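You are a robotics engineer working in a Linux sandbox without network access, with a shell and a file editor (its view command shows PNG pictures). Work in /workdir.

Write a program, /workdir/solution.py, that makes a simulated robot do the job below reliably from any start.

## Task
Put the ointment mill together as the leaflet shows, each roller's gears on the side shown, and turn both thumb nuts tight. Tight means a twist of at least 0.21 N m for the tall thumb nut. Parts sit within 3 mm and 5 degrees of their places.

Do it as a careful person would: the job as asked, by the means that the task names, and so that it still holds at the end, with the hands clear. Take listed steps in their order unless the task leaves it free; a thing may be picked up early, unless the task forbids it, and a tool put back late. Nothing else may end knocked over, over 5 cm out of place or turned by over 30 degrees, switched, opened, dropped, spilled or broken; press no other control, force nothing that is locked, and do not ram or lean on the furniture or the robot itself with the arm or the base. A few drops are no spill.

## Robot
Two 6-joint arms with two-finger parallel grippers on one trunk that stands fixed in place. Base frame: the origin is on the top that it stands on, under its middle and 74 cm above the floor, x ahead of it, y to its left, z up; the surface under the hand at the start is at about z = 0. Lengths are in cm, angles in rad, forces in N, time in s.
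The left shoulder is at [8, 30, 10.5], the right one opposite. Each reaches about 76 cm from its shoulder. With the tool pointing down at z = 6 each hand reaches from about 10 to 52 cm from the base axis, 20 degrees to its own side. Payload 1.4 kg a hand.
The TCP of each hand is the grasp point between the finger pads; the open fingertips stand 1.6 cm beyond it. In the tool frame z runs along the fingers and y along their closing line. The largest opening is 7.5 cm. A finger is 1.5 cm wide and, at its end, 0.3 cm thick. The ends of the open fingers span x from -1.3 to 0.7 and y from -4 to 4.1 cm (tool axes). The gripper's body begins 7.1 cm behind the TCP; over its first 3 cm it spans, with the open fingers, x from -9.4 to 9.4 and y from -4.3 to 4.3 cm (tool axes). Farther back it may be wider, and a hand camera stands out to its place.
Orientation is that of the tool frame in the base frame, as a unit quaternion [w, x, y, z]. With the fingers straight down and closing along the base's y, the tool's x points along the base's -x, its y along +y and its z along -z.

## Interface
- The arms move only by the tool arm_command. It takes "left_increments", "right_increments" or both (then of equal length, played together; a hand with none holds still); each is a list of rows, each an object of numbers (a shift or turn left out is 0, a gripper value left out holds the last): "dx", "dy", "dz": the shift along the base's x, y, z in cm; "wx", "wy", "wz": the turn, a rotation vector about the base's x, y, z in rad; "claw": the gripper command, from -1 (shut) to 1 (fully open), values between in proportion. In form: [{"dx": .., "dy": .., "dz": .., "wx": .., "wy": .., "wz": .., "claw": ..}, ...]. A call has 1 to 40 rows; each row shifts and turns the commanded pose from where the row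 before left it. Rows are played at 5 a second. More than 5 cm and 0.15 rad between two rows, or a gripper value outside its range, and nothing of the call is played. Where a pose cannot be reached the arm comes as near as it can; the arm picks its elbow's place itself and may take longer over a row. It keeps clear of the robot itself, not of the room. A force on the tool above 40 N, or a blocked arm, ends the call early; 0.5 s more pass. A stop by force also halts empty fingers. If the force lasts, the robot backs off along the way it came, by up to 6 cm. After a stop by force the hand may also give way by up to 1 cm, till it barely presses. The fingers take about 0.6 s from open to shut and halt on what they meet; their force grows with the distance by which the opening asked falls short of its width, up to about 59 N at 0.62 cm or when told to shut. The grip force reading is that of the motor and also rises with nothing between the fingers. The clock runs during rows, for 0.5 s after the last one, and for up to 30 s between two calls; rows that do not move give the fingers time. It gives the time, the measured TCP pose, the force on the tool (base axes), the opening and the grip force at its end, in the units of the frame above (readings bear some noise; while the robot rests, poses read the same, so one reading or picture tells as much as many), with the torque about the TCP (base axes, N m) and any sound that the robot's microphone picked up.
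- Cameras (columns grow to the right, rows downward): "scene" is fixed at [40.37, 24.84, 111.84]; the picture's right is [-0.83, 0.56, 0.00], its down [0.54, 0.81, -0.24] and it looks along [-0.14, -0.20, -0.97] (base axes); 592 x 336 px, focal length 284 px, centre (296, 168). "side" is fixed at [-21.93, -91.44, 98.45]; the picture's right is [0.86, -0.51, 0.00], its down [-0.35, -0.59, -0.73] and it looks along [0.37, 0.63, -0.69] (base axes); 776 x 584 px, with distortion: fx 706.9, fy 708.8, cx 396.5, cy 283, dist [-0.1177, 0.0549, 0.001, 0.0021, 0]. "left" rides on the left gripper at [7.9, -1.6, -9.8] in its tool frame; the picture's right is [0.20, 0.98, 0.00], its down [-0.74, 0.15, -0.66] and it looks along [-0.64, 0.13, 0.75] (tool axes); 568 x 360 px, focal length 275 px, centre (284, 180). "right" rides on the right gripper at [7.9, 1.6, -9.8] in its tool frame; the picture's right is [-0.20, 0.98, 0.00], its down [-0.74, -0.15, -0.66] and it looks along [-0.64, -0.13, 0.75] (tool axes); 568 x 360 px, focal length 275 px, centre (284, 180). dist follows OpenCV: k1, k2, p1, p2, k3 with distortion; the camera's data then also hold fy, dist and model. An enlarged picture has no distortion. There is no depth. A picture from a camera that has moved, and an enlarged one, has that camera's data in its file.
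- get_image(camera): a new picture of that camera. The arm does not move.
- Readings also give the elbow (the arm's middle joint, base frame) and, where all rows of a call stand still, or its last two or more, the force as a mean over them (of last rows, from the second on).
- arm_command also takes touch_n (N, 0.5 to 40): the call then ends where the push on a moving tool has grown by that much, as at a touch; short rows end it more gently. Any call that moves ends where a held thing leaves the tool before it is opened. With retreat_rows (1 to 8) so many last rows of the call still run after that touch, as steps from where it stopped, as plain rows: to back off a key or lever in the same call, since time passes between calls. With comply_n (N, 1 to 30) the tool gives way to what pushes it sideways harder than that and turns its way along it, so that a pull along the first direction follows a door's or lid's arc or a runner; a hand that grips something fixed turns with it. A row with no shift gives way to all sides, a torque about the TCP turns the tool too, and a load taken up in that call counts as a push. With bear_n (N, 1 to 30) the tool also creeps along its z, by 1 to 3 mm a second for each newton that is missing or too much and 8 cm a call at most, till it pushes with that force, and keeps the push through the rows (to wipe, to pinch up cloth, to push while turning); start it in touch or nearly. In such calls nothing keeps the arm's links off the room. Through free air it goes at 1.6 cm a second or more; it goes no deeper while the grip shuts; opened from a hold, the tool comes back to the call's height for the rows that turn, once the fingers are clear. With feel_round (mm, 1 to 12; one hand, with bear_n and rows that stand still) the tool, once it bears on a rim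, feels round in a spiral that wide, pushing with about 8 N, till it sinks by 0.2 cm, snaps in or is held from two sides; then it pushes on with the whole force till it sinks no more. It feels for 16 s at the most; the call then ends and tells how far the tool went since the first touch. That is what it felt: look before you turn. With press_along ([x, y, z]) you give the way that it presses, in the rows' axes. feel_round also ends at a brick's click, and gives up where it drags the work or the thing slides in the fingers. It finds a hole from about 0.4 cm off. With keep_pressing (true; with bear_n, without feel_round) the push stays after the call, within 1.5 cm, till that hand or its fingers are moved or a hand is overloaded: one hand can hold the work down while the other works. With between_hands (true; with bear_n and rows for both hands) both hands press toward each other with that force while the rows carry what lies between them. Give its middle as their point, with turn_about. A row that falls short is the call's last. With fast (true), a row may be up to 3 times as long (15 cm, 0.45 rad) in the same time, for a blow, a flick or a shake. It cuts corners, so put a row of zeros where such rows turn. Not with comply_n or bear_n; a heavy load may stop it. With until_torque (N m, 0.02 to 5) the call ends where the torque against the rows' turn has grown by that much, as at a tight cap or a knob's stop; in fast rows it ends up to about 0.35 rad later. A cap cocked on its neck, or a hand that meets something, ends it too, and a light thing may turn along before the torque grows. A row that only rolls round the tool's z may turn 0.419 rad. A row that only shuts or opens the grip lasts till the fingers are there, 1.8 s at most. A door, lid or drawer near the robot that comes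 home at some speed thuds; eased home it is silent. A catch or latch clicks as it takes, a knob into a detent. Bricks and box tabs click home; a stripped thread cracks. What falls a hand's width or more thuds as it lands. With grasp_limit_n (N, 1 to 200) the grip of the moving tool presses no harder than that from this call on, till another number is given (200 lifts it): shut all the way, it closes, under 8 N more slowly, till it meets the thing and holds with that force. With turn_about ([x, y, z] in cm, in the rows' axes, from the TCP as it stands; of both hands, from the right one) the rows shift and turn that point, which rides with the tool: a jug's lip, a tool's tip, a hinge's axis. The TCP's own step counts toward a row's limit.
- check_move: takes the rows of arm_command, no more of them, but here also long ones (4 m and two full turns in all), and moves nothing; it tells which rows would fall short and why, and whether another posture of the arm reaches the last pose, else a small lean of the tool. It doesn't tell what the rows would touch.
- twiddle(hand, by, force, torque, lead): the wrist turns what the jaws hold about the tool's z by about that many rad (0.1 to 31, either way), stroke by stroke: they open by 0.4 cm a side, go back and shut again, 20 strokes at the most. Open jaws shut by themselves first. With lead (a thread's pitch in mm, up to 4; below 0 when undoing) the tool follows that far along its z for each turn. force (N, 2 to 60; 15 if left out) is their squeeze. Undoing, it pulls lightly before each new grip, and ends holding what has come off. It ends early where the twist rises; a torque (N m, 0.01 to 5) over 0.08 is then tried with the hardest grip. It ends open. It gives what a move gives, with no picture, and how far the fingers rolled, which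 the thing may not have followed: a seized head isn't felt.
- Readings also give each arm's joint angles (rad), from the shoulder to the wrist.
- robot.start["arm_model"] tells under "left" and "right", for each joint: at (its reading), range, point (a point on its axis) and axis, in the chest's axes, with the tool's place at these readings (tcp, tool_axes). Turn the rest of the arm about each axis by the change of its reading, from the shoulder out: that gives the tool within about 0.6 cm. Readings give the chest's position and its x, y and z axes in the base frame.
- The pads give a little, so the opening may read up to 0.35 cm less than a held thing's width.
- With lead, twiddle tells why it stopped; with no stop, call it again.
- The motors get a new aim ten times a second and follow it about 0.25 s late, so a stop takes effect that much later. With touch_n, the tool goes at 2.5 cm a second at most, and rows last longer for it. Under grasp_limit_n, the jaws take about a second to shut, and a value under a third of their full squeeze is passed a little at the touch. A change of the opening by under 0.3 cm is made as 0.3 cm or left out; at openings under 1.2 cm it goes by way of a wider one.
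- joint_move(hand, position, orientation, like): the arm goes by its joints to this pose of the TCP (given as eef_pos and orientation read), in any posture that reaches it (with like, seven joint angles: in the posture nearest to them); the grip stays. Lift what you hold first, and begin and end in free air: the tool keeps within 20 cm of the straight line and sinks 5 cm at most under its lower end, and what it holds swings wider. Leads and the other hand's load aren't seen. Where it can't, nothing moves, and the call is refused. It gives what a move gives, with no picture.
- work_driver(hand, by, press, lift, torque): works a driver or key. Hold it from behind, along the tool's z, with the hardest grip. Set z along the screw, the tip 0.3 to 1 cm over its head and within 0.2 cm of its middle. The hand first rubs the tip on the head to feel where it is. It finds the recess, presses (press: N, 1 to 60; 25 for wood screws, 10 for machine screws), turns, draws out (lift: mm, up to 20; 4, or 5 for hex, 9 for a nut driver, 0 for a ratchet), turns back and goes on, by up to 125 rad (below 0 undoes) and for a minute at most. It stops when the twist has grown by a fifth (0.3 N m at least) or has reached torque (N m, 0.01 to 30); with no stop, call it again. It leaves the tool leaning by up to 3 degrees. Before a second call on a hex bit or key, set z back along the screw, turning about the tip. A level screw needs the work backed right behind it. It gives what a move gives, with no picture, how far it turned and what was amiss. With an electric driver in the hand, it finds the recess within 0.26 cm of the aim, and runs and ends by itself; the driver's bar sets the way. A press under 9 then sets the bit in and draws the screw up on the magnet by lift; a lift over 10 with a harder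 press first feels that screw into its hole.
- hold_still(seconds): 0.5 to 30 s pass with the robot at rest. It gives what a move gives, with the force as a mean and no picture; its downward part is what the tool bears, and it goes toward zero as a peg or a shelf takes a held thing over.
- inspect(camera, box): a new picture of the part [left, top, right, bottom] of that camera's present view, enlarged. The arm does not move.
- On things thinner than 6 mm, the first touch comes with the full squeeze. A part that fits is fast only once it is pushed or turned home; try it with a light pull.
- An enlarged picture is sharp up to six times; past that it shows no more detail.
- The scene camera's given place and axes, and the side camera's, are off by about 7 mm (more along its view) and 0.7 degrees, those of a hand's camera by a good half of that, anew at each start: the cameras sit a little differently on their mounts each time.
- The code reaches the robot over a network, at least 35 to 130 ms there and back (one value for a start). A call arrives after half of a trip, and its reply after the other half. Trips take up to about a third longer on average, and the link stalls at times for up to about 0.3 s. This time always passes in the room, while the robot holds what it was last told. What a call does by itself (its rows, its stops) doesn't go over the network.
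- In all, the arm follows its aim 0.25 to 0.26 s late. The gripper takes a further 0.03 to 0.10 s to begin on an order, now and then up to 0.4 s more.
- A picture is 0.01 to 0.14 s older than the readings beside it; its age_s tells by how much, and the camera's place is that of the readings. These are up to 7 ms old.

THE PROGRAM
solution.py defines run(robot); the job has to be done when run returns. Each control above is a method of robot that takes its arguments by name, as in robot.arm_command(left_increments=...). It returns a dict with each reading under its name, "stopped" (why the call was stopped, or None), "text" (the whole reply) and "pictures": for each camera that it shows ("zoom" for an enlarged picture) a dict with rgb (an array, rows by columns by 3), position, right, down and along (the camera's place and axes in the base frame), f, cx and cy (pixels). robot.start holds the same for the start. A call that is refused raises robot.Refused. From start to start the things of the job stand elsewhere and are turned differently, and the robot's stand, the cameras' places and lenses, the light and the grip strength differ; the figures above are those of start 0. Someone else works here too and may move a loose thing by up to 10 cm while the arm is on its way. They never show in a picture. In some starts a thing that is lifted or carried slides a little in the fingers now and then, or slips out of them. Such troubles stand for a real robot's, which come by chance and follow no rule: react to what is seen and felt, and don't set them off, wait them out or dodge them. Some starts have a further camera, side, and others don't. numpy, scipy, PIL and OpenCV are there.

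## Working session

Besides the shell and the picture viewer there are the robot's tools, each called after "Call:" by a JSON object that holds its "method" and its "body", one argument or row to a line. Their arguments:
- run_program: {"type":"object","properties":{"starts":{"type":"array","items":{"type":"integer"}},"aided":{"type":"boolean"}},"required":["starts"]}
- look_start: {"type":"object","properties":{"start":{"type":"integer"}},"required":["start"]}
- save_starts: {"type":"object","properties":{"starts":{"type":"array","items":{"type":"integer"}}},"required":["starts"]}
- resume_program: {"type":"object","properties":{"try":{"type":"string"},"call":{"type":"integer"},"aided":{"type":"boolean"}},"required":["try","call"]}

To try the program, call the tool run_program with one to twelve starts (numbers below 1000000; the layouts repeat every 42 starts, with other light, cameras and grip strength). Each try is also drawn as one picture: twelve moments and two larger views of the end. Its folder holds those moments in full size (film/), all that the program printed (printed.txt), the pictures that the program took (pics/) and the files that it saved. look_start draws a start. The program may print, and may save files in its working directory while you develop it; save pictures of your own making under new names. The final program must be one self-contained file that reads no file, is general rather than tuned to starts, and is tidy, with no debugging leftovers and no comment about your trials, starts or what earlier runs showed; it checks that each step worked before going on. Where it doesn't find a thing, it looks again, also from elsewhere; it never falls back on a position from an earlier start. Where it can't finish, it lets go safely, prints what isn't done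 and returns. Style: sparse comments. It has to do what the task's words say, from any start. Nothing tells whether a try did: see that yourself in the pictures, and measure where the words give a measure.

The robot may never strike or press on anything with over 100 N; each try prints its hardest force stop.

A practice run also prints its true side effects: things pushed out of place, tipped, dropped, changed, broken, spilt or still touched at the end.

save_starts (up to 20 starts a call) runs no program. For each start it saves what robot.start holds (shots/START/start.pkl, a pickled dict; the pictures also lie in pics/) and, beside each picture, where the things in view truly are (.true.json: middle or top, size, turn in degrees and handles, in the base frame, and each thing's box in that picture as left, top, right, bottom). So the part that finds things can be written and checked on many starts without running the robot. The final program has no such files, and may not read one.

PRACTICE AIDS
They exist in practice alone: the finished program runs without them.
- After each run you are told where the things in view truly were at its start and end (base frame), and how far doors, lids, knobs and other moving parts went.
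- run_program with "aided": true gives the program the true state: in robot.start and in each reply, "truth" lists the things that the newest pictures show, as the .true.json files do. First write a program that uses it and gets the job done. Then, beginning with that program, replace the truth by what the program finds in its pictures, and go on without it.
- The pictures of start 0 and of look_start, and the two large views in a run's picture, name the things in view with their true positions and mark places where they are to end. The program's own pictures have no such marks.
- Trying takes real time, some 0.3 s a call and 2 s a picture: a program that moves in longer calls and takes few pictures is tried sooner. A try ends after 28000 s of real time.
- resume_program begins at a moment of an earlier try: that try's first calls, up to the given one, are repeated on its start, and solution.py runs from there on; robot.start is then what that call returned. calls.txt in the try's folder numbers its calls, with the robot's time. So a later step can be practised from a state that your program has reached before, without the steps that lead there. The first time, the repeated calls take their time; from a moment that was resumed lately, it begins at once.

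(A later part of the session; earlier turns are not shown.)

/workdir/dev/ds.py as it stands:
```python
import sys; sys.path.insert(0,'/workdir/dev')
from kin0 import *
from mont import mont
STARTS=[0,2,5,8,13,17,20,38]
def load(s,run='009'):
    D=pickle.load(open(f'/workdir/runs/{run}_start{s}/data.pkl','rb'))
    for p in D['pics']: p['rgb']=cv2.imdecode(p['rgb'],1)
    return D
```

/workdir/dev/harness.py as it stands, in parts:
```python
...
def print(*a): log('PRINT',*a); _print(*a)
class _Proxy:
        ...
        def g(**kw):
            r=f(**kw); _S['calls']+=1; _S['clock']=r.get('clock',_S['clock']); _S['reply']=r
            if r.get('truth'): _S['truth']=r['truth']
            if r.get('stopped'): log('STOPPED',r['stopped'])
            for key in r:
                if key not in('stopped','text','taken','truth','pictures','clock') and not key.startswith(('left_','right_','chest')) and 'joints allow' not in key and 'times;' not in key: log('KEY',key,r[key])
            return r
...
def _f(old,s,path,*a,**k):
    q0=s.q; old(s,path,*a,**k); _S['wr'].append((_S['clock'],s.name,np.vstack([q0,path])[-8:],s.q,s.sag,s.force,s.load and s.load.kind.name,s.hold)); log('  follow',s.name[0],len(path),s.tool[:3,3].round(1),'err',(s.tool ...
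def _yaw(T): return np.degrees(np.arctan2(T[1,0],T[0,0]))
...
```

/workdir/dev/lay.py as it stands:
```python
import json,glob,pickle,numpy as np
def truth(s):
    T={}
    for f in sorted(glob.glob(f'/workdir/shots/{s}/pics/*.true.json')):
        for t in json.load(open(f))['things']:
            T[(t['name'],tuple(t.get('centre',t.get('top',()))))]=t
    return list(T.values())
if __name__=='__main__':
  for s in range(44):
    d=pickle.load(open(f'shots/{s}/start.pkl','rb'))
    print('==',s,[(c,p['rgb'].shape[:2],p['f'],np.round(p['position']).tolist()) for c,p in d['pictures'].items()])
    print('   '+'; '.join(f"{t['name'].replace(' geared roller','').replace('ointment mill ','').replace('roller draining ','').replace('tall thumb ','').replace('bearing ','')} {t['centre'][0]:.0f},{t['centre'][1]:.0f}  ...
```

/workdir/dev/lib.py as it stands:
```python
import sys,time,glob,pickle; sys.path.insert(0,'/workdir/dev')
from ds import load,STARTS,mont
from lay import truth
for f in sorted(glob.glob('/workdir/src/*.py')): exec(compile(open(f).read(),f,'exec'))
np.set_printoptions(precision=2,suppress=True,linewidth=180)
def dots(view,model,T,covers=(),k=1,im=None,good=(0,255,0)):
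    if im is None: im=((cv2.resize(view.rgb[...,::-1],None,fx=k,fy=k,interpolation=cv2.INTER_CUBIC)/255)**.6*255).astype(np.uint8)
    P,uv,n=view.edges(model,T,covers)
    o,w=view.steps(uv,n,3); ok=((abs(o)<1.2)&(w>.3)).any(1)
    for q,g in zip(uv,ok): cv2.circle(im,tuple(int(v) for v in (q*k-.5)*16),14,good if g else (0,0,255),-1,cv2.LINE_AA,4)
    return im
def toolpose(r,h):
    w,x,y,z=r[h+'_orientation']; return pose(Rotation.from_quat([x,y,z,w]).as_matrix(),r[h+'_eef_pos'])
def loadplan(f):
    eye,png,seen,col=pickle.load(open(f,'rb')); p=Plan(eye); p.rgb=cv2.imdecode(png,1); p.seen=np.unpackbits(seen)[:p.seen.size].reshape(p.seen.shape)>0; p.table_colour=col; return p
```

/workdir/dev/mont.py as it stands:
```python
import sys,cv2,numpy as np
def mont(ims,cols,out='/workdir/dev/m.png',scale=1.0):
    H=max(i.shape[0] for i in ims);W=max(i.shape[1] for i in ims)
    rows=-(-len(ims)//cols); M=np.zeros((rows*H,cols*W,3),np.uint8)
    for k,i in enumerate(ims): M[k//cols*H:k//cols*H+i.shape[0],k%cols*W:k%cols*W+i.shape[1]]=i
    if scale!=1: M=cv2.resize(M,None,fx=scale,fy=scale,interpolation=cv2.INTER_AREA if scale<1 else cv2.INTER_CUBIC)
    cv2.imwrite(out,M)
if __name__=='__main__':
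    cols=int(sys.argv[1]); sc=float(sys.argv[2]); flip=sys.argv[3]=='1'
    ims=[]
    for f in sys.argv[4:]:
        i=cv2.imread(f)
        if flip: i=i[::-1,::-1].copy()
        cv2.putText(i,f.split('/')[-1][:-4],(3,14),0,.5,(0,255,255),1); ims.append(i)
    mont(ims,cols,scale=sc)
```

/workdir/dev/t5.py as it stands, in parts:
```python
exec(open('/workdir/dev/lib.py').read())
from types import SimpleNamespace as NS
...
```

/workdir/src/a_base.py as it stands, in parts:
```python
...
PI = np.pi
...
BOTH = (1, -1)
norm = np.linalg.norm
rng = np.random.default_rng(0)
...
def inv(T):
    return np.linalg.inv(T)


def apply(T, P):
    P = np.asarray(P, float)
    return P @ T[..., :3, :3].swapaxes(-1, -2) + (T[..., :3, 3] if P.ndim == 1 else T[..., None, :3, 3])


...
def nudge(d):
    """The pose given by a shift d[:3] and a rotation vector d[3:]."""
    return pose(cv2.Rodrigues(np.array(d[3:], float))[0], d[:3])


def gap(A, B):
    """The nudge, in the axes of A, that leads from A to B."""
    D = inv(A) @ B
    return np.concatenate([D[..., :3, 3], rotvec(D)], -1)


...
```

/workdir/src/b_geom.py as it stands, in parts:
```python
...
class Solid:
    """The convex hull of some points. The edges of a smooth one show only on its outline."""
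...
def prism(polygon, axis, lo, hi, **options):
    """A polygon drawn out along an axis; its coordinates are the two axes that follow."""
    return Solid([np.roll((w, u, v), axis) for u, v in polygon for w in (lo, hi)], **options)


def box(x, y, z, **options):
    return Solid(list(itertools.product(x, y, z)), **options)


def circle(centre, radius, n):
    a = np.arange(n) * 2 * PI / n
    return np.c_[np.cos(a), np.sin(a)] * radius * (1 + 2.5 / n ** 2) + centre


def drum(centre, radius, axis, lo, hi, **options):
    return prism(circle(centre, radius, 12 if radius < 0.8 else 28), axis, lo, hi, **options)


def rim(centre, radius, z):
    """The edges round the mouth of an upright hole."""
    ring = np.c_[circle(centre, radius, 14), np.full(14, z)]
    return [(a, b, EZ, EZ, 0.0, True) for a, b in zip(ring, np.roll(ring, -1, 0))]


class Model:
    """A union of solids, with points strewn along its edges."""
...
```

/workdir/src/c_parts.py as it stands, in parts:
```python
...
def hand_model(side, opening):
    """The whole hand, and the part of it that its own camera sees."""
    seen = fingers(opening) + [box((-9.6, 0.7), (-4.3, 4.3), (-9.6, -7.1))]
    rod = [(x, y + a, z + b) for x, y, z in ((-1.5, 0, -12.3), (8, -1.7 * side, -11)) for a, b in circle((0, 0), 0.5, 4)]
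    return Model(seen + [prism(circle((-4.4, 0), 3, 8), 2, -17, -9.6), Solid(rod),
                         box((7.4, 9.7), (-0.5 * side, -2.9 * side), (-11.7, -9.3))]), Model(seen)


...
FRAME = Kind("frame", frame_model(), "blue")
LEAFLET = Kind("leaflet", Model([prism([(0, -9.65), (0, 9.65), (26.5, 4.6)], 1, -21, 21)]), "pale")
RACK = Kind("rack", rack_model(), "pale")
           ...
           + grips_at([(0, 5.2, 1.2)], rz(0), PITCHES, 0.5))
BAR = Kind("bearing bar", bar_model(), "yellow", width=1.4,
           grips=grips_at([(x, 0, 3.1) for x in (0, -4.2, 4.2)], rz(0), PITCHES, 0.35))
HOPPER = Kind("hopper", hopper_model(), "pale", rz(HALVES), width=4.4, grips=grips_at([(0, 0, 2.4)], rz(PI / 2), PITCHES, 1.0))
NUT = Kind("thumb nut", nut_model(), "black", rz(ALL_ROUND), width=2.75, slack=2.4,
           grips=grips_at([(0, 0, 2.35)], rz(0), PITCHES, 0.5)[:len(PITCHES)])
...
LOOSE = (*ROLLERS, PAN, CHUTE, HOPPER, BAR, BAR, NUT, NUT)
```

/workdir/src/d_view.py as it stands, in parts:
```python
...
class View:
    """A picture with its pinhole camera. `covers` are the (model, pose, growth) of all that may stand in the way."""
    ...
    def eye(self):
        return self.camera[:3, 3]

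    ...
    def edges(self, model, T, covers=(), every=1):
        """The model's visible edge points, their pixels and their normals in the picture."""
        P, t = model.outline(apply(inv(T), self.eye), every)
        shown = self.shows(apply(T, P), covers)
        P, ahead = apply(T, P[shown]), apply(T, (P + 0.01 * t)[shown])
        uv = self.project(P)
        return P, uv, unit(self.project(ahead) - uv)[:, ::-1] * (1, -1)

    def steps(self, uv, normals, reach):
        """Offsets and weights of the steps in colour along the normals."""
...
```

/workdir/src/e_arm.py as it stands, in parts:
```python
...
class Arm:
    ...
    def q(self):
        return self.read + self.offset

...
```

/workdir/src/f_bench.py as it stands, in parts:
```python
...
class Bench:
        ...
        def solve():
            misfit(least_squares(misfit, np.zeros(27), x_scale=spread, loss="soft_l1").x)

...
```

```bash
cd /workdir && sed -i 's/s.q,s.sag,s.force/s.q,s.sag(s.q),s.force/' dev/harness.py; W=125 ./lg 18 28 "CHECKPOINT 4" "fit v.*frame|claw|grips" | sed '/CHECKPOINT 6/,$d' | sed 's/bearing //'; grep -E "fit v.*pan" runs/018_start8/log.txt | tail -4; grep -E "fit v.*pan" runs/018_start3/log.txt | tail -9
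```

```text
526#351 CHECKPOINT 4 cpu 43
526#351 MOVE bar right grip [-4.6 -0. 4.2] [0.34 -0. -0.94] from [19.8 -46.6 -0. ] to [32.6 2.1 8.8] True
538#353 follow l 48 [-5.2 51.4 25.1] err [-0.07 -0.03 0.69] [2 -10 -18 3 1 -4] w 5.82
543#355 follow r 15 [18.2 -51.5 9.2] err [-0.11 0.4 0.12] [2 -10 11 5 -1 3] w 7.5
546#358 fit v70 bar q91 n79 p68 [0.08 0.24 -0.12] [3 9 11]
548#359 follow r 3 [18.6 -51.3 7.1] err [0.03 0.04 0.09] [1 -12 8 -7 1 -2] w 5.01
549#361 fit v71 bar q84 n85 p74 [-0.07 0.06 0.03] [5 23 2]
551#362 follow r 4 [18.7 -50.9 4.3] err [0.04 -0.12 0.08] [2 -7 0 -5 -2 0] w 5.01
552#364 fit v72 bar q73 n79 p89 [-0.09 0.17 -0.29] [7 23 0]
556#367 trim {} [0.09 -0.34 0.51] -> [0. 0.16 0.07] 3
560#369 follow r 6 [18.8 -51. 7.9] err [0.08 -0.56 -0.51] [-1 11 -2 -25 -6 2] w 1.37
561#371 fit v73 bar q76 n56 p49 [-0.01 -0.07 0.38] [-5 -7 5]
561#371 load [-11.37 -42.4 3.92] TRUE [-11.1 -42.7 5.7] yaw -17 tilt 2 mine-true [0.7 0.1 0. ] y75 F [1. -1. -3.]
561#371 route time 1.2
577#373 follow r 41 [27.6 2.2 18.1] err [-0.62 0.22 -0.59] [1 8 -5 10 44 -3] w 1.37
578#375 fit v74 bar q81 n56 p55 [0. -0.02 0.05] [-8 -18 -2]
578#375 load [1.77 6.57 13.92] TRUE [1.8 6.6 15.9] yaw -90 tilt 2 mine-true [-0.1 -0. -0.2] y1 F [-2. -1. -4.]
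581#376 follow r 2 [28. 1.9 16.1] err [-0.24 -0.1 -0.6 ] [-2 13 -3 15 18 -1] w 1.37
582#378 fit v75 bar q77 n55 p56 [0. 0.01 0.01] [2 -3 2]
582#378 load [2.24 6.02 12.02] TRUE [2.2 6.1 14. ] yaw -90 tilt 3 mine-true [-0. -0. -0.2] y1 F [-1. 0. -2.]
590#384 trim {} [-0.19 -0.2 -0.48] -> [-0.26 0.04 -0.34] 6
601#394 trim {'coast': True} [-0.26 0.04 0.26] -> [-0.4 -0.13 0.17] 10
602#396 fit v76 bar q76 n56 p57 [-0. 0. -0.01] [1 4 1]
602#396 load [2.14 6.09 12.14] TRUE [2.1 6.2 14.1] yaw -89 tilt 3 mine-true [-0.1 -0. -0.2] y2 F [0. -2. -3.]
604#397 trim {} [-0.33 -0.09 -0.35] -> [-0.14 0.03 -0.24] 1
616#407 trim {'coast': True} [-0.14 0.03 0.36] -> [-0.12 0.01 0.28] 10
617#409 fit v77 bar q80 n56 p56 [-0. -0.01 -0.03] [-4 6 0]
617#409 load [2.14 6.36 12.14] TRUE [2.2 6.4 14.1] yaw -90 tilt 2 mine-true [-0.2 0. -0.2] y2 F [0. 4. 1.]
619#410 trim {} [-0.32 0.14 -0.35] -> [-0.15 0.29 -0.22] 1
631#420 trim {'coast': True} [-0.15 0.29 0.38] -> [-0.23 -0.1 0.34] 10
632#422 fit v78 bar q76 n56 p56 [-0. 0.01 0.01] [3 -2 2]
632#422 load [2.26 6.09 12.2 ] TRUE [2.2 6.2 14.2] yaw -90 tilt 2 mine-true [-0. -0. -0.2] y1 F [2. 2. -1.]
634#423 trim {} [-0.21 -0.11 -0.29] -> [-0.08 0.16 -0.19] 1
646#433 trim {'coast': True} [-0.08 0.16 0.41] -> [-0.19 0.2 0.29] 10
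647#435 fit v79 bar q77 n56 p54 [-0. -0. -0.01] [0 5 -1]
647#435 load [2.23 6.43 12.18] TRUE [2.3 6.5 14.2] yaw -90 tilt 1 mine-true [-0.2 -0. -0.2] y1 F [0. 2. -1.]
650#437 trim {} [-0.24 0.2 -0.31] -> [-0.19 -0. -0.23] 2
662#447 trim {'coast': True} [-0.19 -0. 0.37] -> [-0.21 0.03 0.35] 10
663#449 fit v80 bar q76 n56 p56 [0. 0. 0.01] [0 -3 0]
663#449 load [2.35 6.2 12.24] TRUE [2.3 6.3 14.2] yaw -90 tilt 2 mine-true [-0.1 -0. -0.2] y1 F [-0. 1. -1.]
663#449 trim {} [-0.14 0. -0.25] -> [-0.14 0. -0.25] 0
676#459 trim {'coast': True} [-0.14 0. 0.35] -> [-0.2 0.03 0.21] 10
678#460 dip 0.93 [-0.11 0.08 -0.27]
678#462 fit v81 bar q77 n56 p56 [0.01 -0. 0.01] [0 1 0]
678#462 load [2.11 6.31 11.83] TRUE [2.1 6.4 13.8] yaw -89 tilt 2 mine-true [-0.1 0. -0.2] y2 F [-1. -1. -0.]
682#463 follow r 7 [28.8 2.1 15.1] err [0.56 0.09 2.55] [2 -44 -20 -3 -39 0] w 1.37
683#465 fit v82 bar q74 n56 p56 [-0.01 0. 0.02] [-3 -2 0]
683#465 load [3.32 6.53 11.63] TRUE [3.2 6.5 13.7] yaw -90 tilt 6 mine-true [-0.1 0. -0.3] y1 F [-2. -2. 6.]
687#467 follow r 7 [27.5 1.8 18.5] err [-0.04 -0.01 -0.28] [0 7 0 3 3 -6] w 3.39
688#469 fit v83 bar q89 n45 p89 [0.29 0.29 -0.21] [65 -5 -4]
688#469 CHECK bar [3.62 6.93 11.43] TRUE [3.2 6.4 13.6] yaw -91 tilt 6 mine-true [0.1 0.4 -0.4] y1
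690#470 CHECKPOINT 5 cpu 53
690#470 MOVE bar right grip [-0.6 0. 4.1] [0.5 0. -0.87] from [61.2 -43. -0. ] to [32.9 -10.4 8.8] True
697#471 follow r 27 [59.6 -42.7 9.8] err [0.16 -0.17 0.88] [-2 -12 -7 -2 1 5] w 3.39
700#474 fit v84 bar q89 n96 p64 [0.51 0.27 -0.39] [-12 2 11]
702#475 follow r 5 [60.6 -42.3 7.5] err [0.15 0.01 0.86] [2 -19 7 -10 -3 -2] w 4.98
703#477 fit v85 bar q79 n119 p47 [-0. -0.08 -0.05] [7 -2 -1]
706#478 follow r 5 [61.2 -42.7 4.8] err [0.05 -0.03 0.99] [0 -21 5 -2 -2 -2] w 4.98
707#480 fit v86 bar q82 n145 p43 [-0.1 0.1 0.01] [5 -9 2]
718#489 trim {} [0.15 -0.13 1.15] -> [0.16 -0.05 -0.11] 9
722#491 follow r 6 [60.6 -42.5 8.1] err [-0.59 0.05 0.02] [-2 -5 2 24 0 0] w 1.37
723#493 fit v87 bar q80 n104 p55 [0.06 -0.01 0.07] [11 -2 7]
723#493 load [30.03 -39.04 4.18] TRUE [29.9 -39.1 6.3] yaw -104 tilt 1 mine-true [0.9 0.7 -0.3] y-12 F [-14. 4. -6.]
730#494 follow r 25 [31.9 -10.5 18.1] err [-0.51 -0.14 -0.63] [-4 15 -1 26 21 1] w 1.37
731#496 fit v88 bar q77 n104 p54 [0.02 0.01 -0.01] [1 -1 3]
731#496 load [1.68 -6.53 13.71] TRUE [1.8 -6.4 16.3] yaw -90 tilt 3 mine-true [0.1 -0.1 -0.8] y1 F [1. 1. -2.]
733#497 follow r 2 [32.1 -10.6 15.9] err [-0.29 -0.16 -0.83] [-4 14 11 9 12 -1] w 1.37
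734#499 fit v89 bar q84 n104 p53 [-0.06 0. 0.01] [2 -3 -1]
734#499 load [2.06 -6.48 11.99] TRUE [2.2 -6.4 14.6] yaw -90 tilt 3 mine-true [0. -0. -0.8] y1 F [2. 0. -3.]
737#501 trim {} [-0.37 -0.21 -0.5 ] -> [-0.03 0.14 -0.23] 2
749#511 trim {'coast': True} [-0.03 0.14 0.37] -> [-0.07 -0.1 0.37] 10
750#513 fit v90 bar q84 n104 p53 [0.04 -0. -0.02] [3 -3 2]
750#513 load [2.42 -6.25 12. ] TRUE [2.5 -6.2 14.9] yaw -91 tilt 2 mine-true [0.1 -0. -1.1] y-0 F [0. -0. -1.]
752#514 trim {} [-0.05 -0.01 -0.49] -> [-0.16 0.15 -0.04] 1
756#517 trim {'coast': True} [-0.16 0.15 0.56] -> [-0.07 -0.04 0.55] 3
757#519 fit v91 bar q82 n104 p55 [0.03 -0. -0.02] [1 -2 1]
757#519 load [2.51 -6.37 12.99] TRUE [2.5 -6.3 15.3] yaw -90 tilt 1 mine-true [0.1 -0. -0.5] y2 F [1. 0. -1.]
760#521 trim {} [-0. -0.16 0.5 ] -> [0.05 0.04 -0.09] 2
764#524 trim {'coast': True} [0.05 0.04 0.51] -> [-0.02 -0.04 0.48] 3
765#526 fit v92 bar q84 n104 p54 [0.01 -0. 0. ] [-1 -1 0]
765#526 load [2.42 -6.24 12.41] TRUE [2.5 -6.1 14.7] yaw -90 tilt 2 mine-true [0.1 -0.1 -0.5] y1 F [1. 1. -1.]
765#526 trim {} [-0.07 0.02 -0.08] -> [-0.07 0.02 -0.08] 0
766#527 trim {'coast': True} [-0.07 0.02 0.52] -> [-0.07 -0.04 0.52] 1
768#529 fit v93 bar q82 n104 p54 [0.01 0. -0. ] [1 -1 1]
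768#529 load [2.48 -6.29 12.49] TRUE [2.5 -6.2 14.7] yaw -89 tilt 3 mine-true [0.1 -0. -0.4] y2 F [-0. 1. -1.]
768#529 trim {} [-0.01 0.01 0. ] -> [-0.01 0.01 0. ] 0
773#533 trim {'coast': True} [-0.01 0.01 0.6 ] -> [-0.11 -0.07 0.59] 4
774#535 fit v94 bar q83 n104 p53 [-0. -0. -0.] [0 0 0]
774#535 load [2.44 -6.36 12.57] TRUE [2.4 -6.3 14.7] yaw -90 tilt 3 mine-true [0.2 0. -0.3] y1 F [1. 0. -2.]
774#535 trim {} [-0.03 -0.04 0.08] -> [-0.03 -0.04 0.08] 0
774#535 trim {'coast': True} [-0.03 -0.04 0.68] -> [-0.03 -0.04 0.68] 0
776#536 dip 1.4 [0.09 0.18 -1.44]
778#538 fit v95 bar q81 n104 p52 [-0.03 0.01 0.02] [-4 2 0]
778#538 load [2.44 -6.34 11.18] TRUE [2.5 -6.2 13.2] yaw -90 tilt 5 mine-true [0.2 0. -0.2] y1 F [-2. -1. -3.]
781#539 follow r 6 [32.4 -10.5 12.8] err [0.05 -0.09 0.19] [-1 0 -8 9 -4 -2] w 1.37
782#541 fit v96 bar q86 n73 p51 [-0.03 -0.01 0.02] [-3 -6 -2]
782#541 load [2.53 -6.31 8.85] TRUE [2.5 -6.3 10.9] yaw -90 tilt 1 mine-true [0.2 0.1 -0.2] y1 F [0. 1. 1.]
786#543 follow r 7 [31.1 -10.5 17.4] err [-0.06 -0.12 -0.2 ] [-2 0 7 0 1 0] w 3.36
787#545 fit v97 bar q83 n82 p42 [0.06 -0.09 0.02] [-67 0 -3]
787#545 CHECK bar [2.59 -6.53 8.87] TRUE [2.5 -6.3 10.9] yaw -90 tilt 0 mine-true [0.2 -0. -0.2] y1
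187#79 fit v22 drip pan q75 n153 p85 [0.24 0.06 -0.11] [-5 -4 -1]
191#82 fit v23 drip pan q75 n158 p1 [-0.09 0.17 0.09] [-9 3 -4]
219#94 fit v25 drip pan q82 n155 p82 [0.4 0.12 -0.2 ] [-6 3 18]
222#97 fit v26 drip pan q18 n164 p20 [-0.11 0.65 0.31] [-1 2 2]
148#65 fit v17 drip pan q60 n192 p73 [-0.05 0.27 0.13] [1 7 34]
152#68 fit v18 drip pan q62 n172 p73 [-0.04 -0.07 0.02] [4 3 8]
157#72 fit v19 drip pan q62 n134 p84 [0.14 -0.1 0.03] [-8 -19 -3]
165#75 fit v20 drip pan q59 n136 p86 [-0.01 0.01 -0.03] [-7 1 5]
168#78 fit v21 drip pan q58 n139 p86 [-0.02 0.19 -0.16] [12 2 1]
171#81 fit v22 drip pan q57 n139 p86 [0.06 0.1 -0.11] [-2 -12 -12]
176#86 fit v23 drip pan q60 n138 p85 [0.02 0.04 -0.04] [2 -4 -3]
179#89 fit v24 drip pan q59 n138 p86 [-0.01 -0.02 0.04] [1 1 1]
184#92 fit v25 drip pan q34 n15 p13 [0.04 0.08 0.58] [57 -8 6]
```

```bash
cd /workdir && cat dev/pf.py | cut -c1-220; cd runs; python3 ../dev/mont.py 3 0.7 0 018_start8/v023.jpg 018_start8/v026.jpg 018_start28/v0{45,48,62,80,94,96}.jpg 018_start28/v104.jpg
```

```text
from eng import *
from scipy.spatial import cKDTree
from types import SimpleNamespace as NS
def parfit(build,par,V,fixed=(),its=(8,6,4,3,3,3),minq=.35,sig=(1,1,1,.012,.012,.015),show=None,co=True):
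    keys=[k for k in par if k not in fixed]; M=build(NS(**par))
    for p in V:
        p['T0']=p['T']
        if co: p['T'],p['sc']=coarse(p,M,p['T'],90 if p['f']>2600 else 60)
        p['T0']=p['T']; p['T'],p['q']=fit(p,M,p['T'],sig)
    for R in its:
        M=build(NS(**par)); tree=cKDTree(np.c_[M.p,M.edge*.5]); dP=[]
        for k in keys:
            M2=build(NS(**{**par,k:par[k]+1e-4})); d,j=cKDTree(np.c_[M2.p,M2.edge*.5]).query(np.c_[M.p,M.edge*.5]); dP.append(np.where(d[:,None]<1e-3,(M2.p[j]-M.p)/1e-4,0))
        dP=np.array(dP); n=len(keys); U=[p for p in V if p['q']>minq]; N=n+6*len(U); H=np.zeros((N,N)); g=np.zeros(N); H[:n,:n]=np.eye(n)/.2**2
        for m,p in enumerate(U):
            P,uv,nn,off,w,e=match(p,M,p['T'],R); J=jac(p,p['T'],P,nn); j=tree.query(np.c_[P,e*.5])[1]
            J=np.c_[np.einsum('kij,ij->ik',dP[:,j],J[:,:3]),J]; ww=w/(1+(off/(R*.35))**2)/4; ix=np.r_[:n,n+6*m:n+6*m+6]
            H[np.ix_(ix,ix)]+=J.T@(J*ww[:,None]); g[ix]+=J.T@(ww*off); L=np.diag(1/np.array(sig)**2); H[np.ix_(ix[n:],ix[n:])]+=L; g[ix[n:]]+=L@gap(p['T'],p['T0'])
        d=np.linalg.solve(H,g)
        for k,v in zip(keys,d): par[k]+=v
        for m,p in enumerate(U): p['T']=p['T']@nudge(d[n+6*m:n+6*m+6])
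        M=build(NS(**par))
        for p in V: p['q']=fit(p,M,p['T'],sig,(3,))[1]
    sd=np.sqrt(np.diag(np.linalg.inv(H)))
    print(', '.join(f'{k}={par[k]:.3f}({s*1000:.0f})' for k,s in zip(keys,sd))); print([round(float(p['q']),2) for p in V])
    return M
S=(1,-1)
def frame(a):
    so=[box((-a.L,a.L),(-a.W,a.W),(a.z0,a.h),bevel=.3)]
    for s in S:
        so+=[drum((a.px,s*a.py),a.pr,2,a.h,a.pz,bevel=.15),drum((a.sx,s*a.sy),a.sr,2,a.top,a.sz,bevel=.15)]
        so.append(box((a.x0,a.x1),(s*a.yi,s*a.yo),(a.h,a.sb)))
        xs=[a.x0]+[a.c+i*a.pitch+k*a.sw for i in (-1,0,1) for k in (-1,1)]+[a.x1]
        for l,r in zip(xs[::2],xs[1::2]):
            so.append(Solid([(a.sb,l),(a.sb,r),(a.top-a.ch,r),(a.top,r-a.ch),(a.top,l+a.ch),(a.top-a.ch,l)],1,s*a.yi,s*a.yo,bevel=.06))
    so+=[box((a.r0,a.r1),(-a.ry,a.ry),(a.h,a.rz)),box((a.b0,a.b1),(-a.yi,a.yi),(a.h,a.bz))]
    return Model(so)
def bar(a):
    so=[box((-a.L,a.L),(-a.W,a.W),(a.zb,a.top),bevel=.06)]+[box((a.c+i*a.pitch-a.lw,a.c+i*a.pitch+a.lw),(-a.ly,a.ly),(0,a.zb),bevel=.06) for i in (-1,0,1)]
    return Model(so,rim((a.hx,0),a.hr,a.top),step=.2)
def hopper(a):
    so=[]
    for s in S: so+=[box((s*a.xi,s*a.xo),(-a.yo,a.yo),(0,a.top)),box((-a.xi,a.xi),(s*a.yi,s*a.yo),(0,a.top)),box((-a.tw,a.tw),(s*a.yo,s*a.L),(a.t0,a.t1))]
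    return Model(so,rim((0,a.hy),a.hr,a.t1)+rim((0,-a.hy),a.hr,a.t1),step=.2)
def nut(a):
    return Model([drum((0,0),a.r1,2,0,a.z1),drum((0,0),a.r2,2,a.z1,a.z2,bevel=.08)],rim((0,0),a.hr,a.z2),step=.2)
def rounded(x,y,r,n=4):
    return [(sx*(x-r)+r*np.cos(t),sy*(y-r)+r*np.sin(t)) for k,(sx,sy) in enumerate(((1,1),(-1,1),(-1,-1),(1,-1))) for t in (k+np.arange(n+1)/n)*PI/2]
def pan(a):
    return Model([Solid(rounded(a.L,a.W,a.r),2,a.z0,a.top,bevel=.08)])
if __name__=='__main__':
    ims=[]
    for name,y0,b,par,fx in [('frame',90,frame,dict(L=10.1,W=8.5,z0=0.05,h=2.4,px=-7.35,py=6.45,pr=.28,pz=4.0,sx=4.7,sy=6.2,sr=.28,sz=14.25,top=11.3,x0=-4,x1=9.2,yi=5.5,yo=6.9,sb=7.7,c=2.6,pitch=4.2,sw=.55,ch=.3,r0=-4.1,
      ('bar',90,bar,dict(L=6.2,W=.7,zb=2.5,top=3.6,c=0,pitch=4.2,lw=.45,ly=.55,hx=2.1,hr=.38),()),
      ('hopper',90,hopper,dict(xi=1.9,xo=2.2,yi=4.5,yo=4.8,top=3.8,tw=1.1,L=7.4,t0=2.2,t1=2.6,hy=6.2,hr=.38),()),
      ('nut',0,nut,dict(r1=.7,z1=1.7,r2=1.35,z2=2.9,hr=.3),()),
      ('pan',90,pan,dict(L=6.1,W=5.3,r=.8,z0=.1,top=1.8),('top',))]:
        V=views(name,yaw0=y0); print(name); M=parfit(b,par,V,fx)
        W=sorted([p for p in V if p['tag'][0]=='side'],key=lambda p:-p['q'])
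        ims+=[draw(W[0],M,W[0]['T'],{'nut':3,'frame':1,'pan':1}.get(name,1.3))]
        if name=='bar': ims+=[rect(W[0],W[0]['T'],(0,.55*np.sign(inv(W[0]['T'])[1,3]),0),EX,EZ,(-7,7),(-1,6))]
    mont(ims,3)
```

View /workdir/dev/m.png

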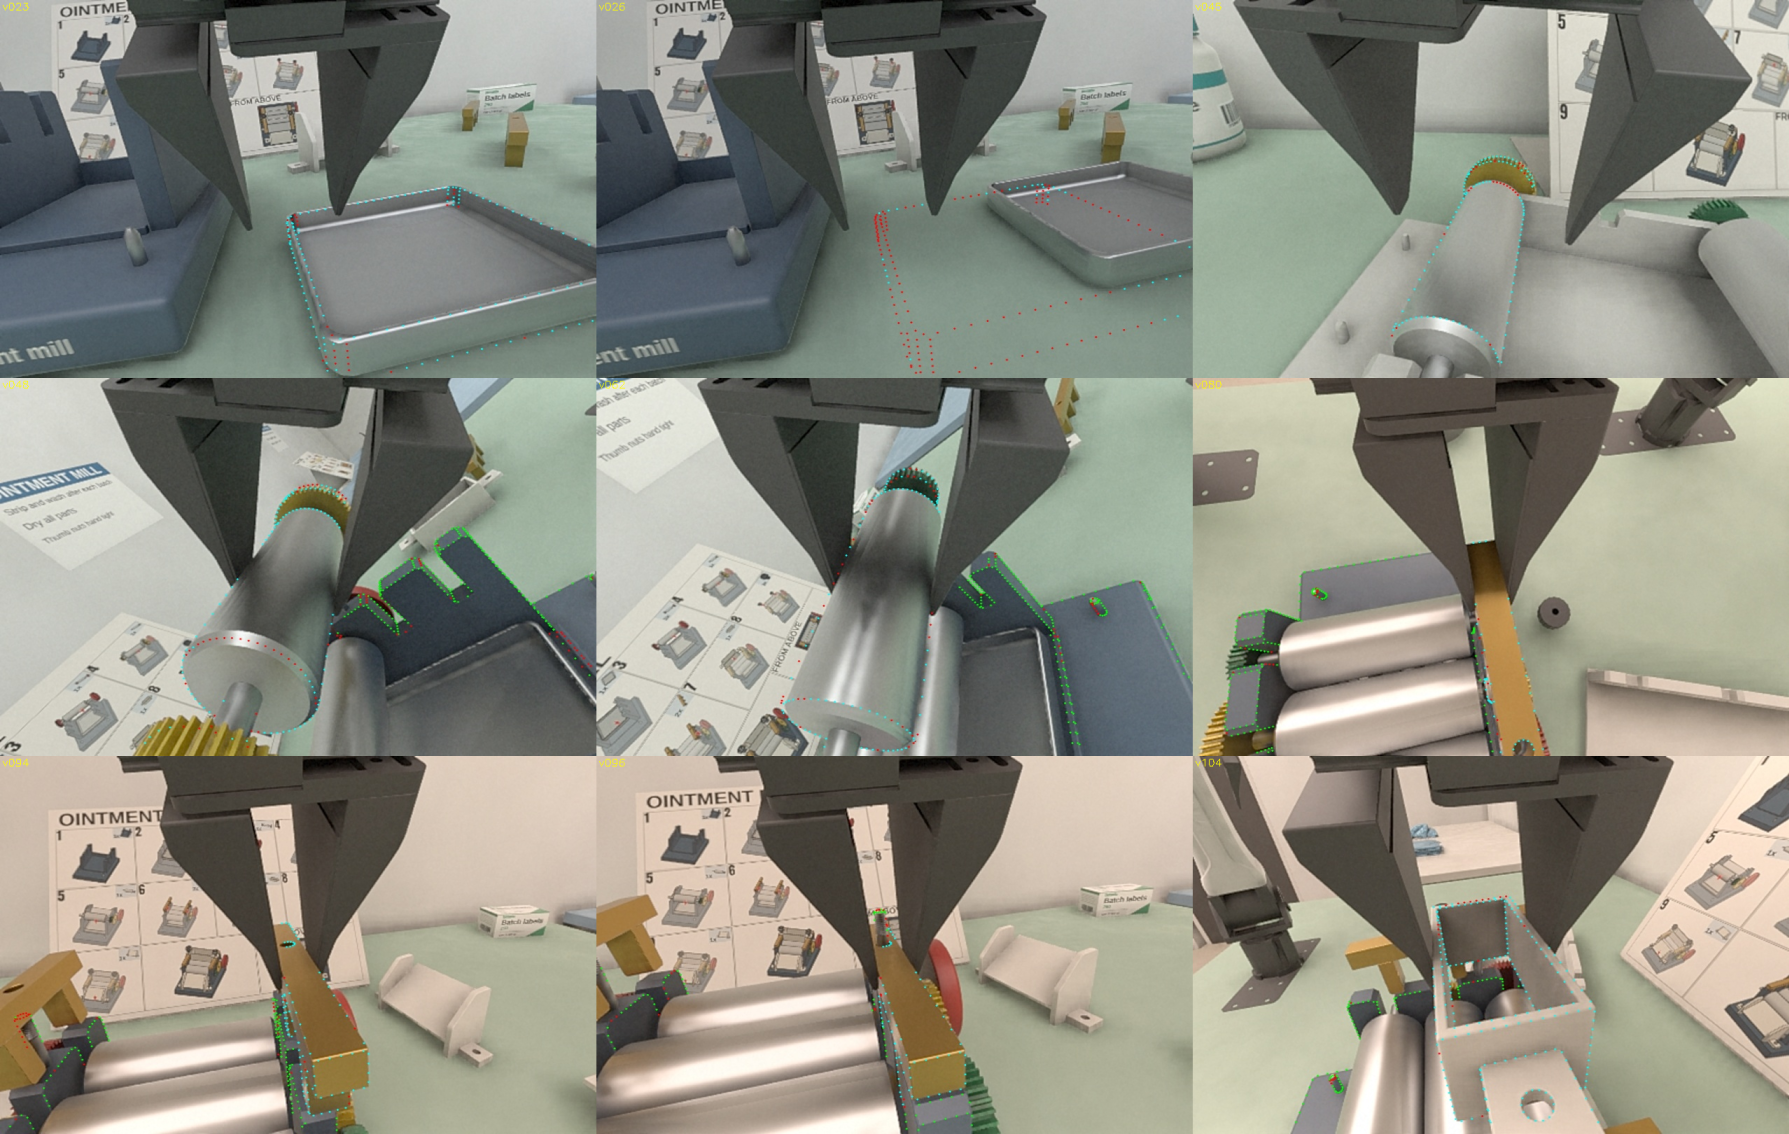

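```bash
cd /workdir && cat >> dev/lib.py <<'E'
KINDS={k.name:k for k in (FRAME,RACK,LEAFLET,*LOOSE)}
def loadview(f):
    d=pickle.load(open(f,'rb')); v=View(cv2.imdecode(d['png'],1),d['camera'],275,(284,180)); v.table_colour=d['colour']; v.d=d; v.file=f
    for x in d['fits']:
        x['covers']=[(KINDS[n].model if n in KINDS else hand_model(d['side'],round(max(d['opening'],0)*5)/5)[1],v.camera@X,g) for n,X,g in x['covers']]
        x['T']=v.camera@x['T']; x['prior']=v.camera@x['prior']
    return v
E
cat > dev/ba.py <<'E'
exec(open('/workdir/dev/lib.py').read())
from scipy.spatial import cKDTree
from types import SimpleNamespace as NS
def collect(name,pat,minq=.55,most=90):
    out=[]; last=None
    for f in sorted(glob.glob(f'/workdir/runs/{pat}/v*.pkl')):
        for i,x in enumerate(pickle.load(open(f,'rb'))['fits']):
            if x['name']==name and x['share']>minq and (last is None or norm(x['T']-last)>1.5): last=x['T']; out.append((f,i))
    out=[out[i] for i in sorted(rng.permutation(len(out))[:most])]; V=[]
    for f,i in out: v=loadview(f); x=v.d['fits'][i]; V.append(NS(v=v,T=x['T'],T0=x['T'],covers=x['covers']))
    return V
def parfit(build,par,V,fixed=(),its=(6,5,4,3,3,3),sig=(1,1,1,.02,.02,.02)):
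    keys=[k for k in par if k not in fixed]; n=len(keys); key=lambda M:np.c_[M.p,M.n1+M.n2]
    for R in its:
        M=build(NS(**par)); dP=[]
        for k in keys:
            M2=build(NS(**{**par,k:par[k]+1e-4})); d,j=cKDTree(key(M2)).query(key(M)); dP.append(np.where(d[:,None]<2e-3,(M2.p[j]-M.p)/1e-4,0))
        dP=np.array(dP); N=n+6*len(V); H=np.zeros((N,N)); g=np.zeros(N); H[:n,:n]=np.eye(n)/.2**2; tree=cKDTree(M.p); q=[]
        for m,p in enumerate(V):
            v=p.v; P,uv,nn=v.edges(M,p.T,p.covers); off,w=v.steps(uv,nn,R); w=w*np.exp(-.5*(off/(R*.35))**2); off=np.take_along_axis(off,w.argmax(1)[:,None],1)[:,0]; w=w.max(1); q.append(w.mean()); w=w/4*min(1,300/len(P))
            C=apply(inv(v.camera),P); sl=np.c_[nn,-(nn*C[:,:2]).sum(1)/C[:,2]]*v.f/C[:,2:]@(inv(v.camera)@p.T)[:3,:3]; L=apply(inv(p.T),P)
            J=np.c_[np.einsum('kij,ij->ik',dP[:,tree.query(L)[1]],sl),sl,np.cross(L,sl)]; ix=np.r_[:n,n+6*m:n+6*m+6]
            H[np.ix_(ix,ix)]+=J.T*w@J; g[ix]+=J.T@(w*off); S=np.diag(1/np.array(sig)**2); H[np.ix_(ix[n:],ix[n:])]+=S; g[ix[n:]]+=S@gap(p.T,p.T0)
        d=np.linalg.solve(H,g)
        for k,x in zip(keys,d): par[k]+=x
        for m,p in enumerate(V): p.T=p.T@nudge(d[n+6*m:n+6*m+6])
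    sd=np.sqrt(np.diag(np.linalg.inv(H))); print(len(V),round(np.mean(q),3),', '.join(f'{k}={par[k]:.3f}({s*1000:.0f})' for k,s in zip(keys,sd)))
    return build(NS(**par))
def pin(c,r,z0,z1,taper,r1): return Solid([(*p,z) for rr,z in((r,z0),(r,z1-taper),(r1,z1)) for p in circle(c,rr,12)],smooth=True)
def frame(a):
    so=[box((-a.L,a.L),(-a.W,a.W),(a.z0,a.h),bevel=.3)]
    for s in BOTH:
        so+=[pin((a.px,s*a.py),a.pr,a.h,a.pz,a.pt,.1),pin((a.sx,s*a.sy),a.sr,a.top,a.sz,a.st,a.sr1),box((a.x0,a.x1),(s*a.yi,s*a.yo),(a.h,a.sb))]
        xs=[a.x0]+[a.c+i*a.pitch+k*a.sw for i in (-1,0,1) for k in (-1,1)]+[a.x1]
        for i,(l,r) in enumerate(zip(xs[::2],xs[1::2])):
            cl,cr=(a.ch0 if i==0 else a.ch),(a.ch0 if i==3 else a.ch)
            so.append(prism([(a.sb,l),(a.sb,r),(a.top-cr,r),(a.top,r-cr),(a.top,l+cl),(a.top-cl,l)],1,s*a.yi,s*a.yo,bevel=.06))
    return Model(so+[box((a.r0,a.r1),(-a.ry,a.ry),(a.h,a.rz)),box((a.b0,a.b1),(-a.yi,a.yi),(a.h,a.bz))])
def bar(a): return Model([box((-a.L,a.L),(-a.W,a.W),(a.zb,a.top),bevel=.06)]+[box((i*a.pitch-a.lw,i*a.pitch+a.lw),(-a.ly,a.ly),(0,a.zb),bevel=.06) for i in (-1,0,1)],rim((a.hx,0),a.hr,a.top))
def hopper(a):
    so=[]
    for s in BOTH: so+=[box((s*a.xi,s*a.xo),(-a.yo,a.yo),(0,a.top)),box((-a.xi,a.xi),(s*a.yi,s*a.yo),(0,a.top)),box((-a.tw,a.tw),(s*a.yo,s*a.L),(a.t0,a.t1))]
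    return Model(so,rim((0,a.hy),a.hr,a.t1)+rim((0,-a.hy),a.hr,a.t1))
def nut(a): return Model([drum((0,0),a.r1,2,0,a.z1),drum((0,0),a.r2,2,a.z1,a.z2,bevel=.08)],rim((0,0),a.hr,a.z2))
def pan(a):
    ring=lambda i:[(x*(a.L-a.r)+(a.r-i)*np.cos(t),y*(a.W-a.r)+(a.r-i)*np.sin(t)) for k,(x,y) in enumerate(((1,1),(-1,1),(-1,-1),(1,-1))) for t in (k+np.arange(3)/2)*PI/2]
    o,n=ring(0),ring(a.t)
    return Model([prism([o[i-1],o[i],n[i],n[i-1]],2,a.z0,1.8,bevel=.13,smooth=True) for i in range(12)]+[prism(ring(.1),2,a.z0+.02,a.z0+.2,smooth=True)])
def chute(a):
    so,h=[prism([(a.p0,a.q0),(a.p1,a.q1),(a.p1-a.th,a.q1+a.th*.65),(a.p0-a.th,a.q0+a.th*.65)],1,-a.yi,a.yi)],[]
    for s in BOTH:
        so+=[prism([(0,a.x0),(0,a.x1),(a.top-.26,a.x1),(a.top,a.x1-.26),(a.top,a.x2),(a.z2,a.x0)],1,a.yi*s,a.yo*s,bevel=.08),box((a.e0,a.e1),(a.yo*s,7.4*s),(0,a.ez),bevel=.06)]; h+=rim((-.4,a.hy*s),a.hr,a.ez)
    return Model(so,h)
JOBS={'frame':(frame,dict(L=10.1,W=8.5,z0=.1,h=2.6,px=-7.4,py=6.4,pr=.28,pz=4.2,pt=.5,sx=4.6,sy=6.25,sr=.28,sz=14.2,st=.15,sr1=.18,top=11.25,x0=-4.1,x1=9.1,yi=5.55,yo=6.95,sb=7.77,c=2.5,pitch=4.2,sw=.55,ch=.3,ch0=.25,r0=-4.3,r1=-4,ry=5.25,rz=2.85,b0=8.65,b1=9.09,bz=3.8),('L','top')),
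 'bearing bar':(bar,dict(L=6.2,W=.71,zb=2.41,top=3.6,pitch=4.2,lw=.49,ly=.69,hx=2.1,hr=.377),('L',)),
 'hopper':(hopper,dict(xi=1.86,xo=2.19,yi=4.46,yo=4.79,top=3.7,tw=1.2,L=7.4,t0=1.95,t1=2.4,hy=6.25,hr=.397),('L',)),
 'thumb nut':(nut,dict(r1=.734,z1=1.58,r2=1.38,z2=2.89,hr=.33),('z2',)),
 'chute':(chute,dict(p0=1.63,q0=-2.64,p1=5.26,q1=2.92,th=.16,yi=4.6,yo=5.2,x0=-2.8,x1=2.2,x2=-.11,z2=3.57,top=6.56,e0=-1.4,e1=.6,ez=.75,hy=6.4,hr=.375),()),
 'drip pan':(pan,dict(L=6.1,W=5.3,r=.72,t=.3,z0=.1),('L',))}
if __name__=='__main__':
    for name in sys.argv[2:]:
        name=next(k for k in JOBS if name in k); b,par,fx=JOBS[name]; print(name); parfit(b,par,collect(name,sys.argv[1]),fx)
E
export OMP_NUM_THREADS=1; time python3 dev/ba.py '018*' frame bar hopper pan
```

```text
frame
90 0.732 W=8.468(13), z0=0.241(68), h=2.717(14), px=-7.346(10), py=6.418(13), pr=0.271(6), pz=4.269(23), pt=0.203(42), sx=4.575(19), sy=6.257(10), sr=0.279(4), sz=14.101(18), st=0.141(33), sr1=0.194(25), x0=-4.114(10), x1=9.053(22), yi=5.554(7), yo=6.951(9), sb=7.761(12), c=2.479(15), pitch=4.202(6), sw=0.547(2), ch=0.299(4), ch0=0.297(7), r0=-4.285(10), r1=-4.041(12), ry=5.474(29), rz=2.825(25), b0=8.606(23), b1=9.071(33), bz=3.871(42)
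bearing bar
8 0.874 W=0.706(9), zb=2.601(100), top=3.757(93), pitch=4.204(120), lw=0.173(82), ly=0.700(19), hx=2.072(76), hr=0.332(23)
hopper
4 0.877 xi=1.850(19), xo=2.180(24), yi=4.417(42), yo=4.775(46), top=3.641(49), tw=1.201(17), t0=2.081(193), t1=2.332(46), hy=6.206(65), hr=0.398(14)
drip pan
20 0.679 W=5.315(12), r=0.653(12), t=0.250(10), z0=0.047(20)
real	0m26.833s
user	0m26.196s
sys	0m0.418s
```

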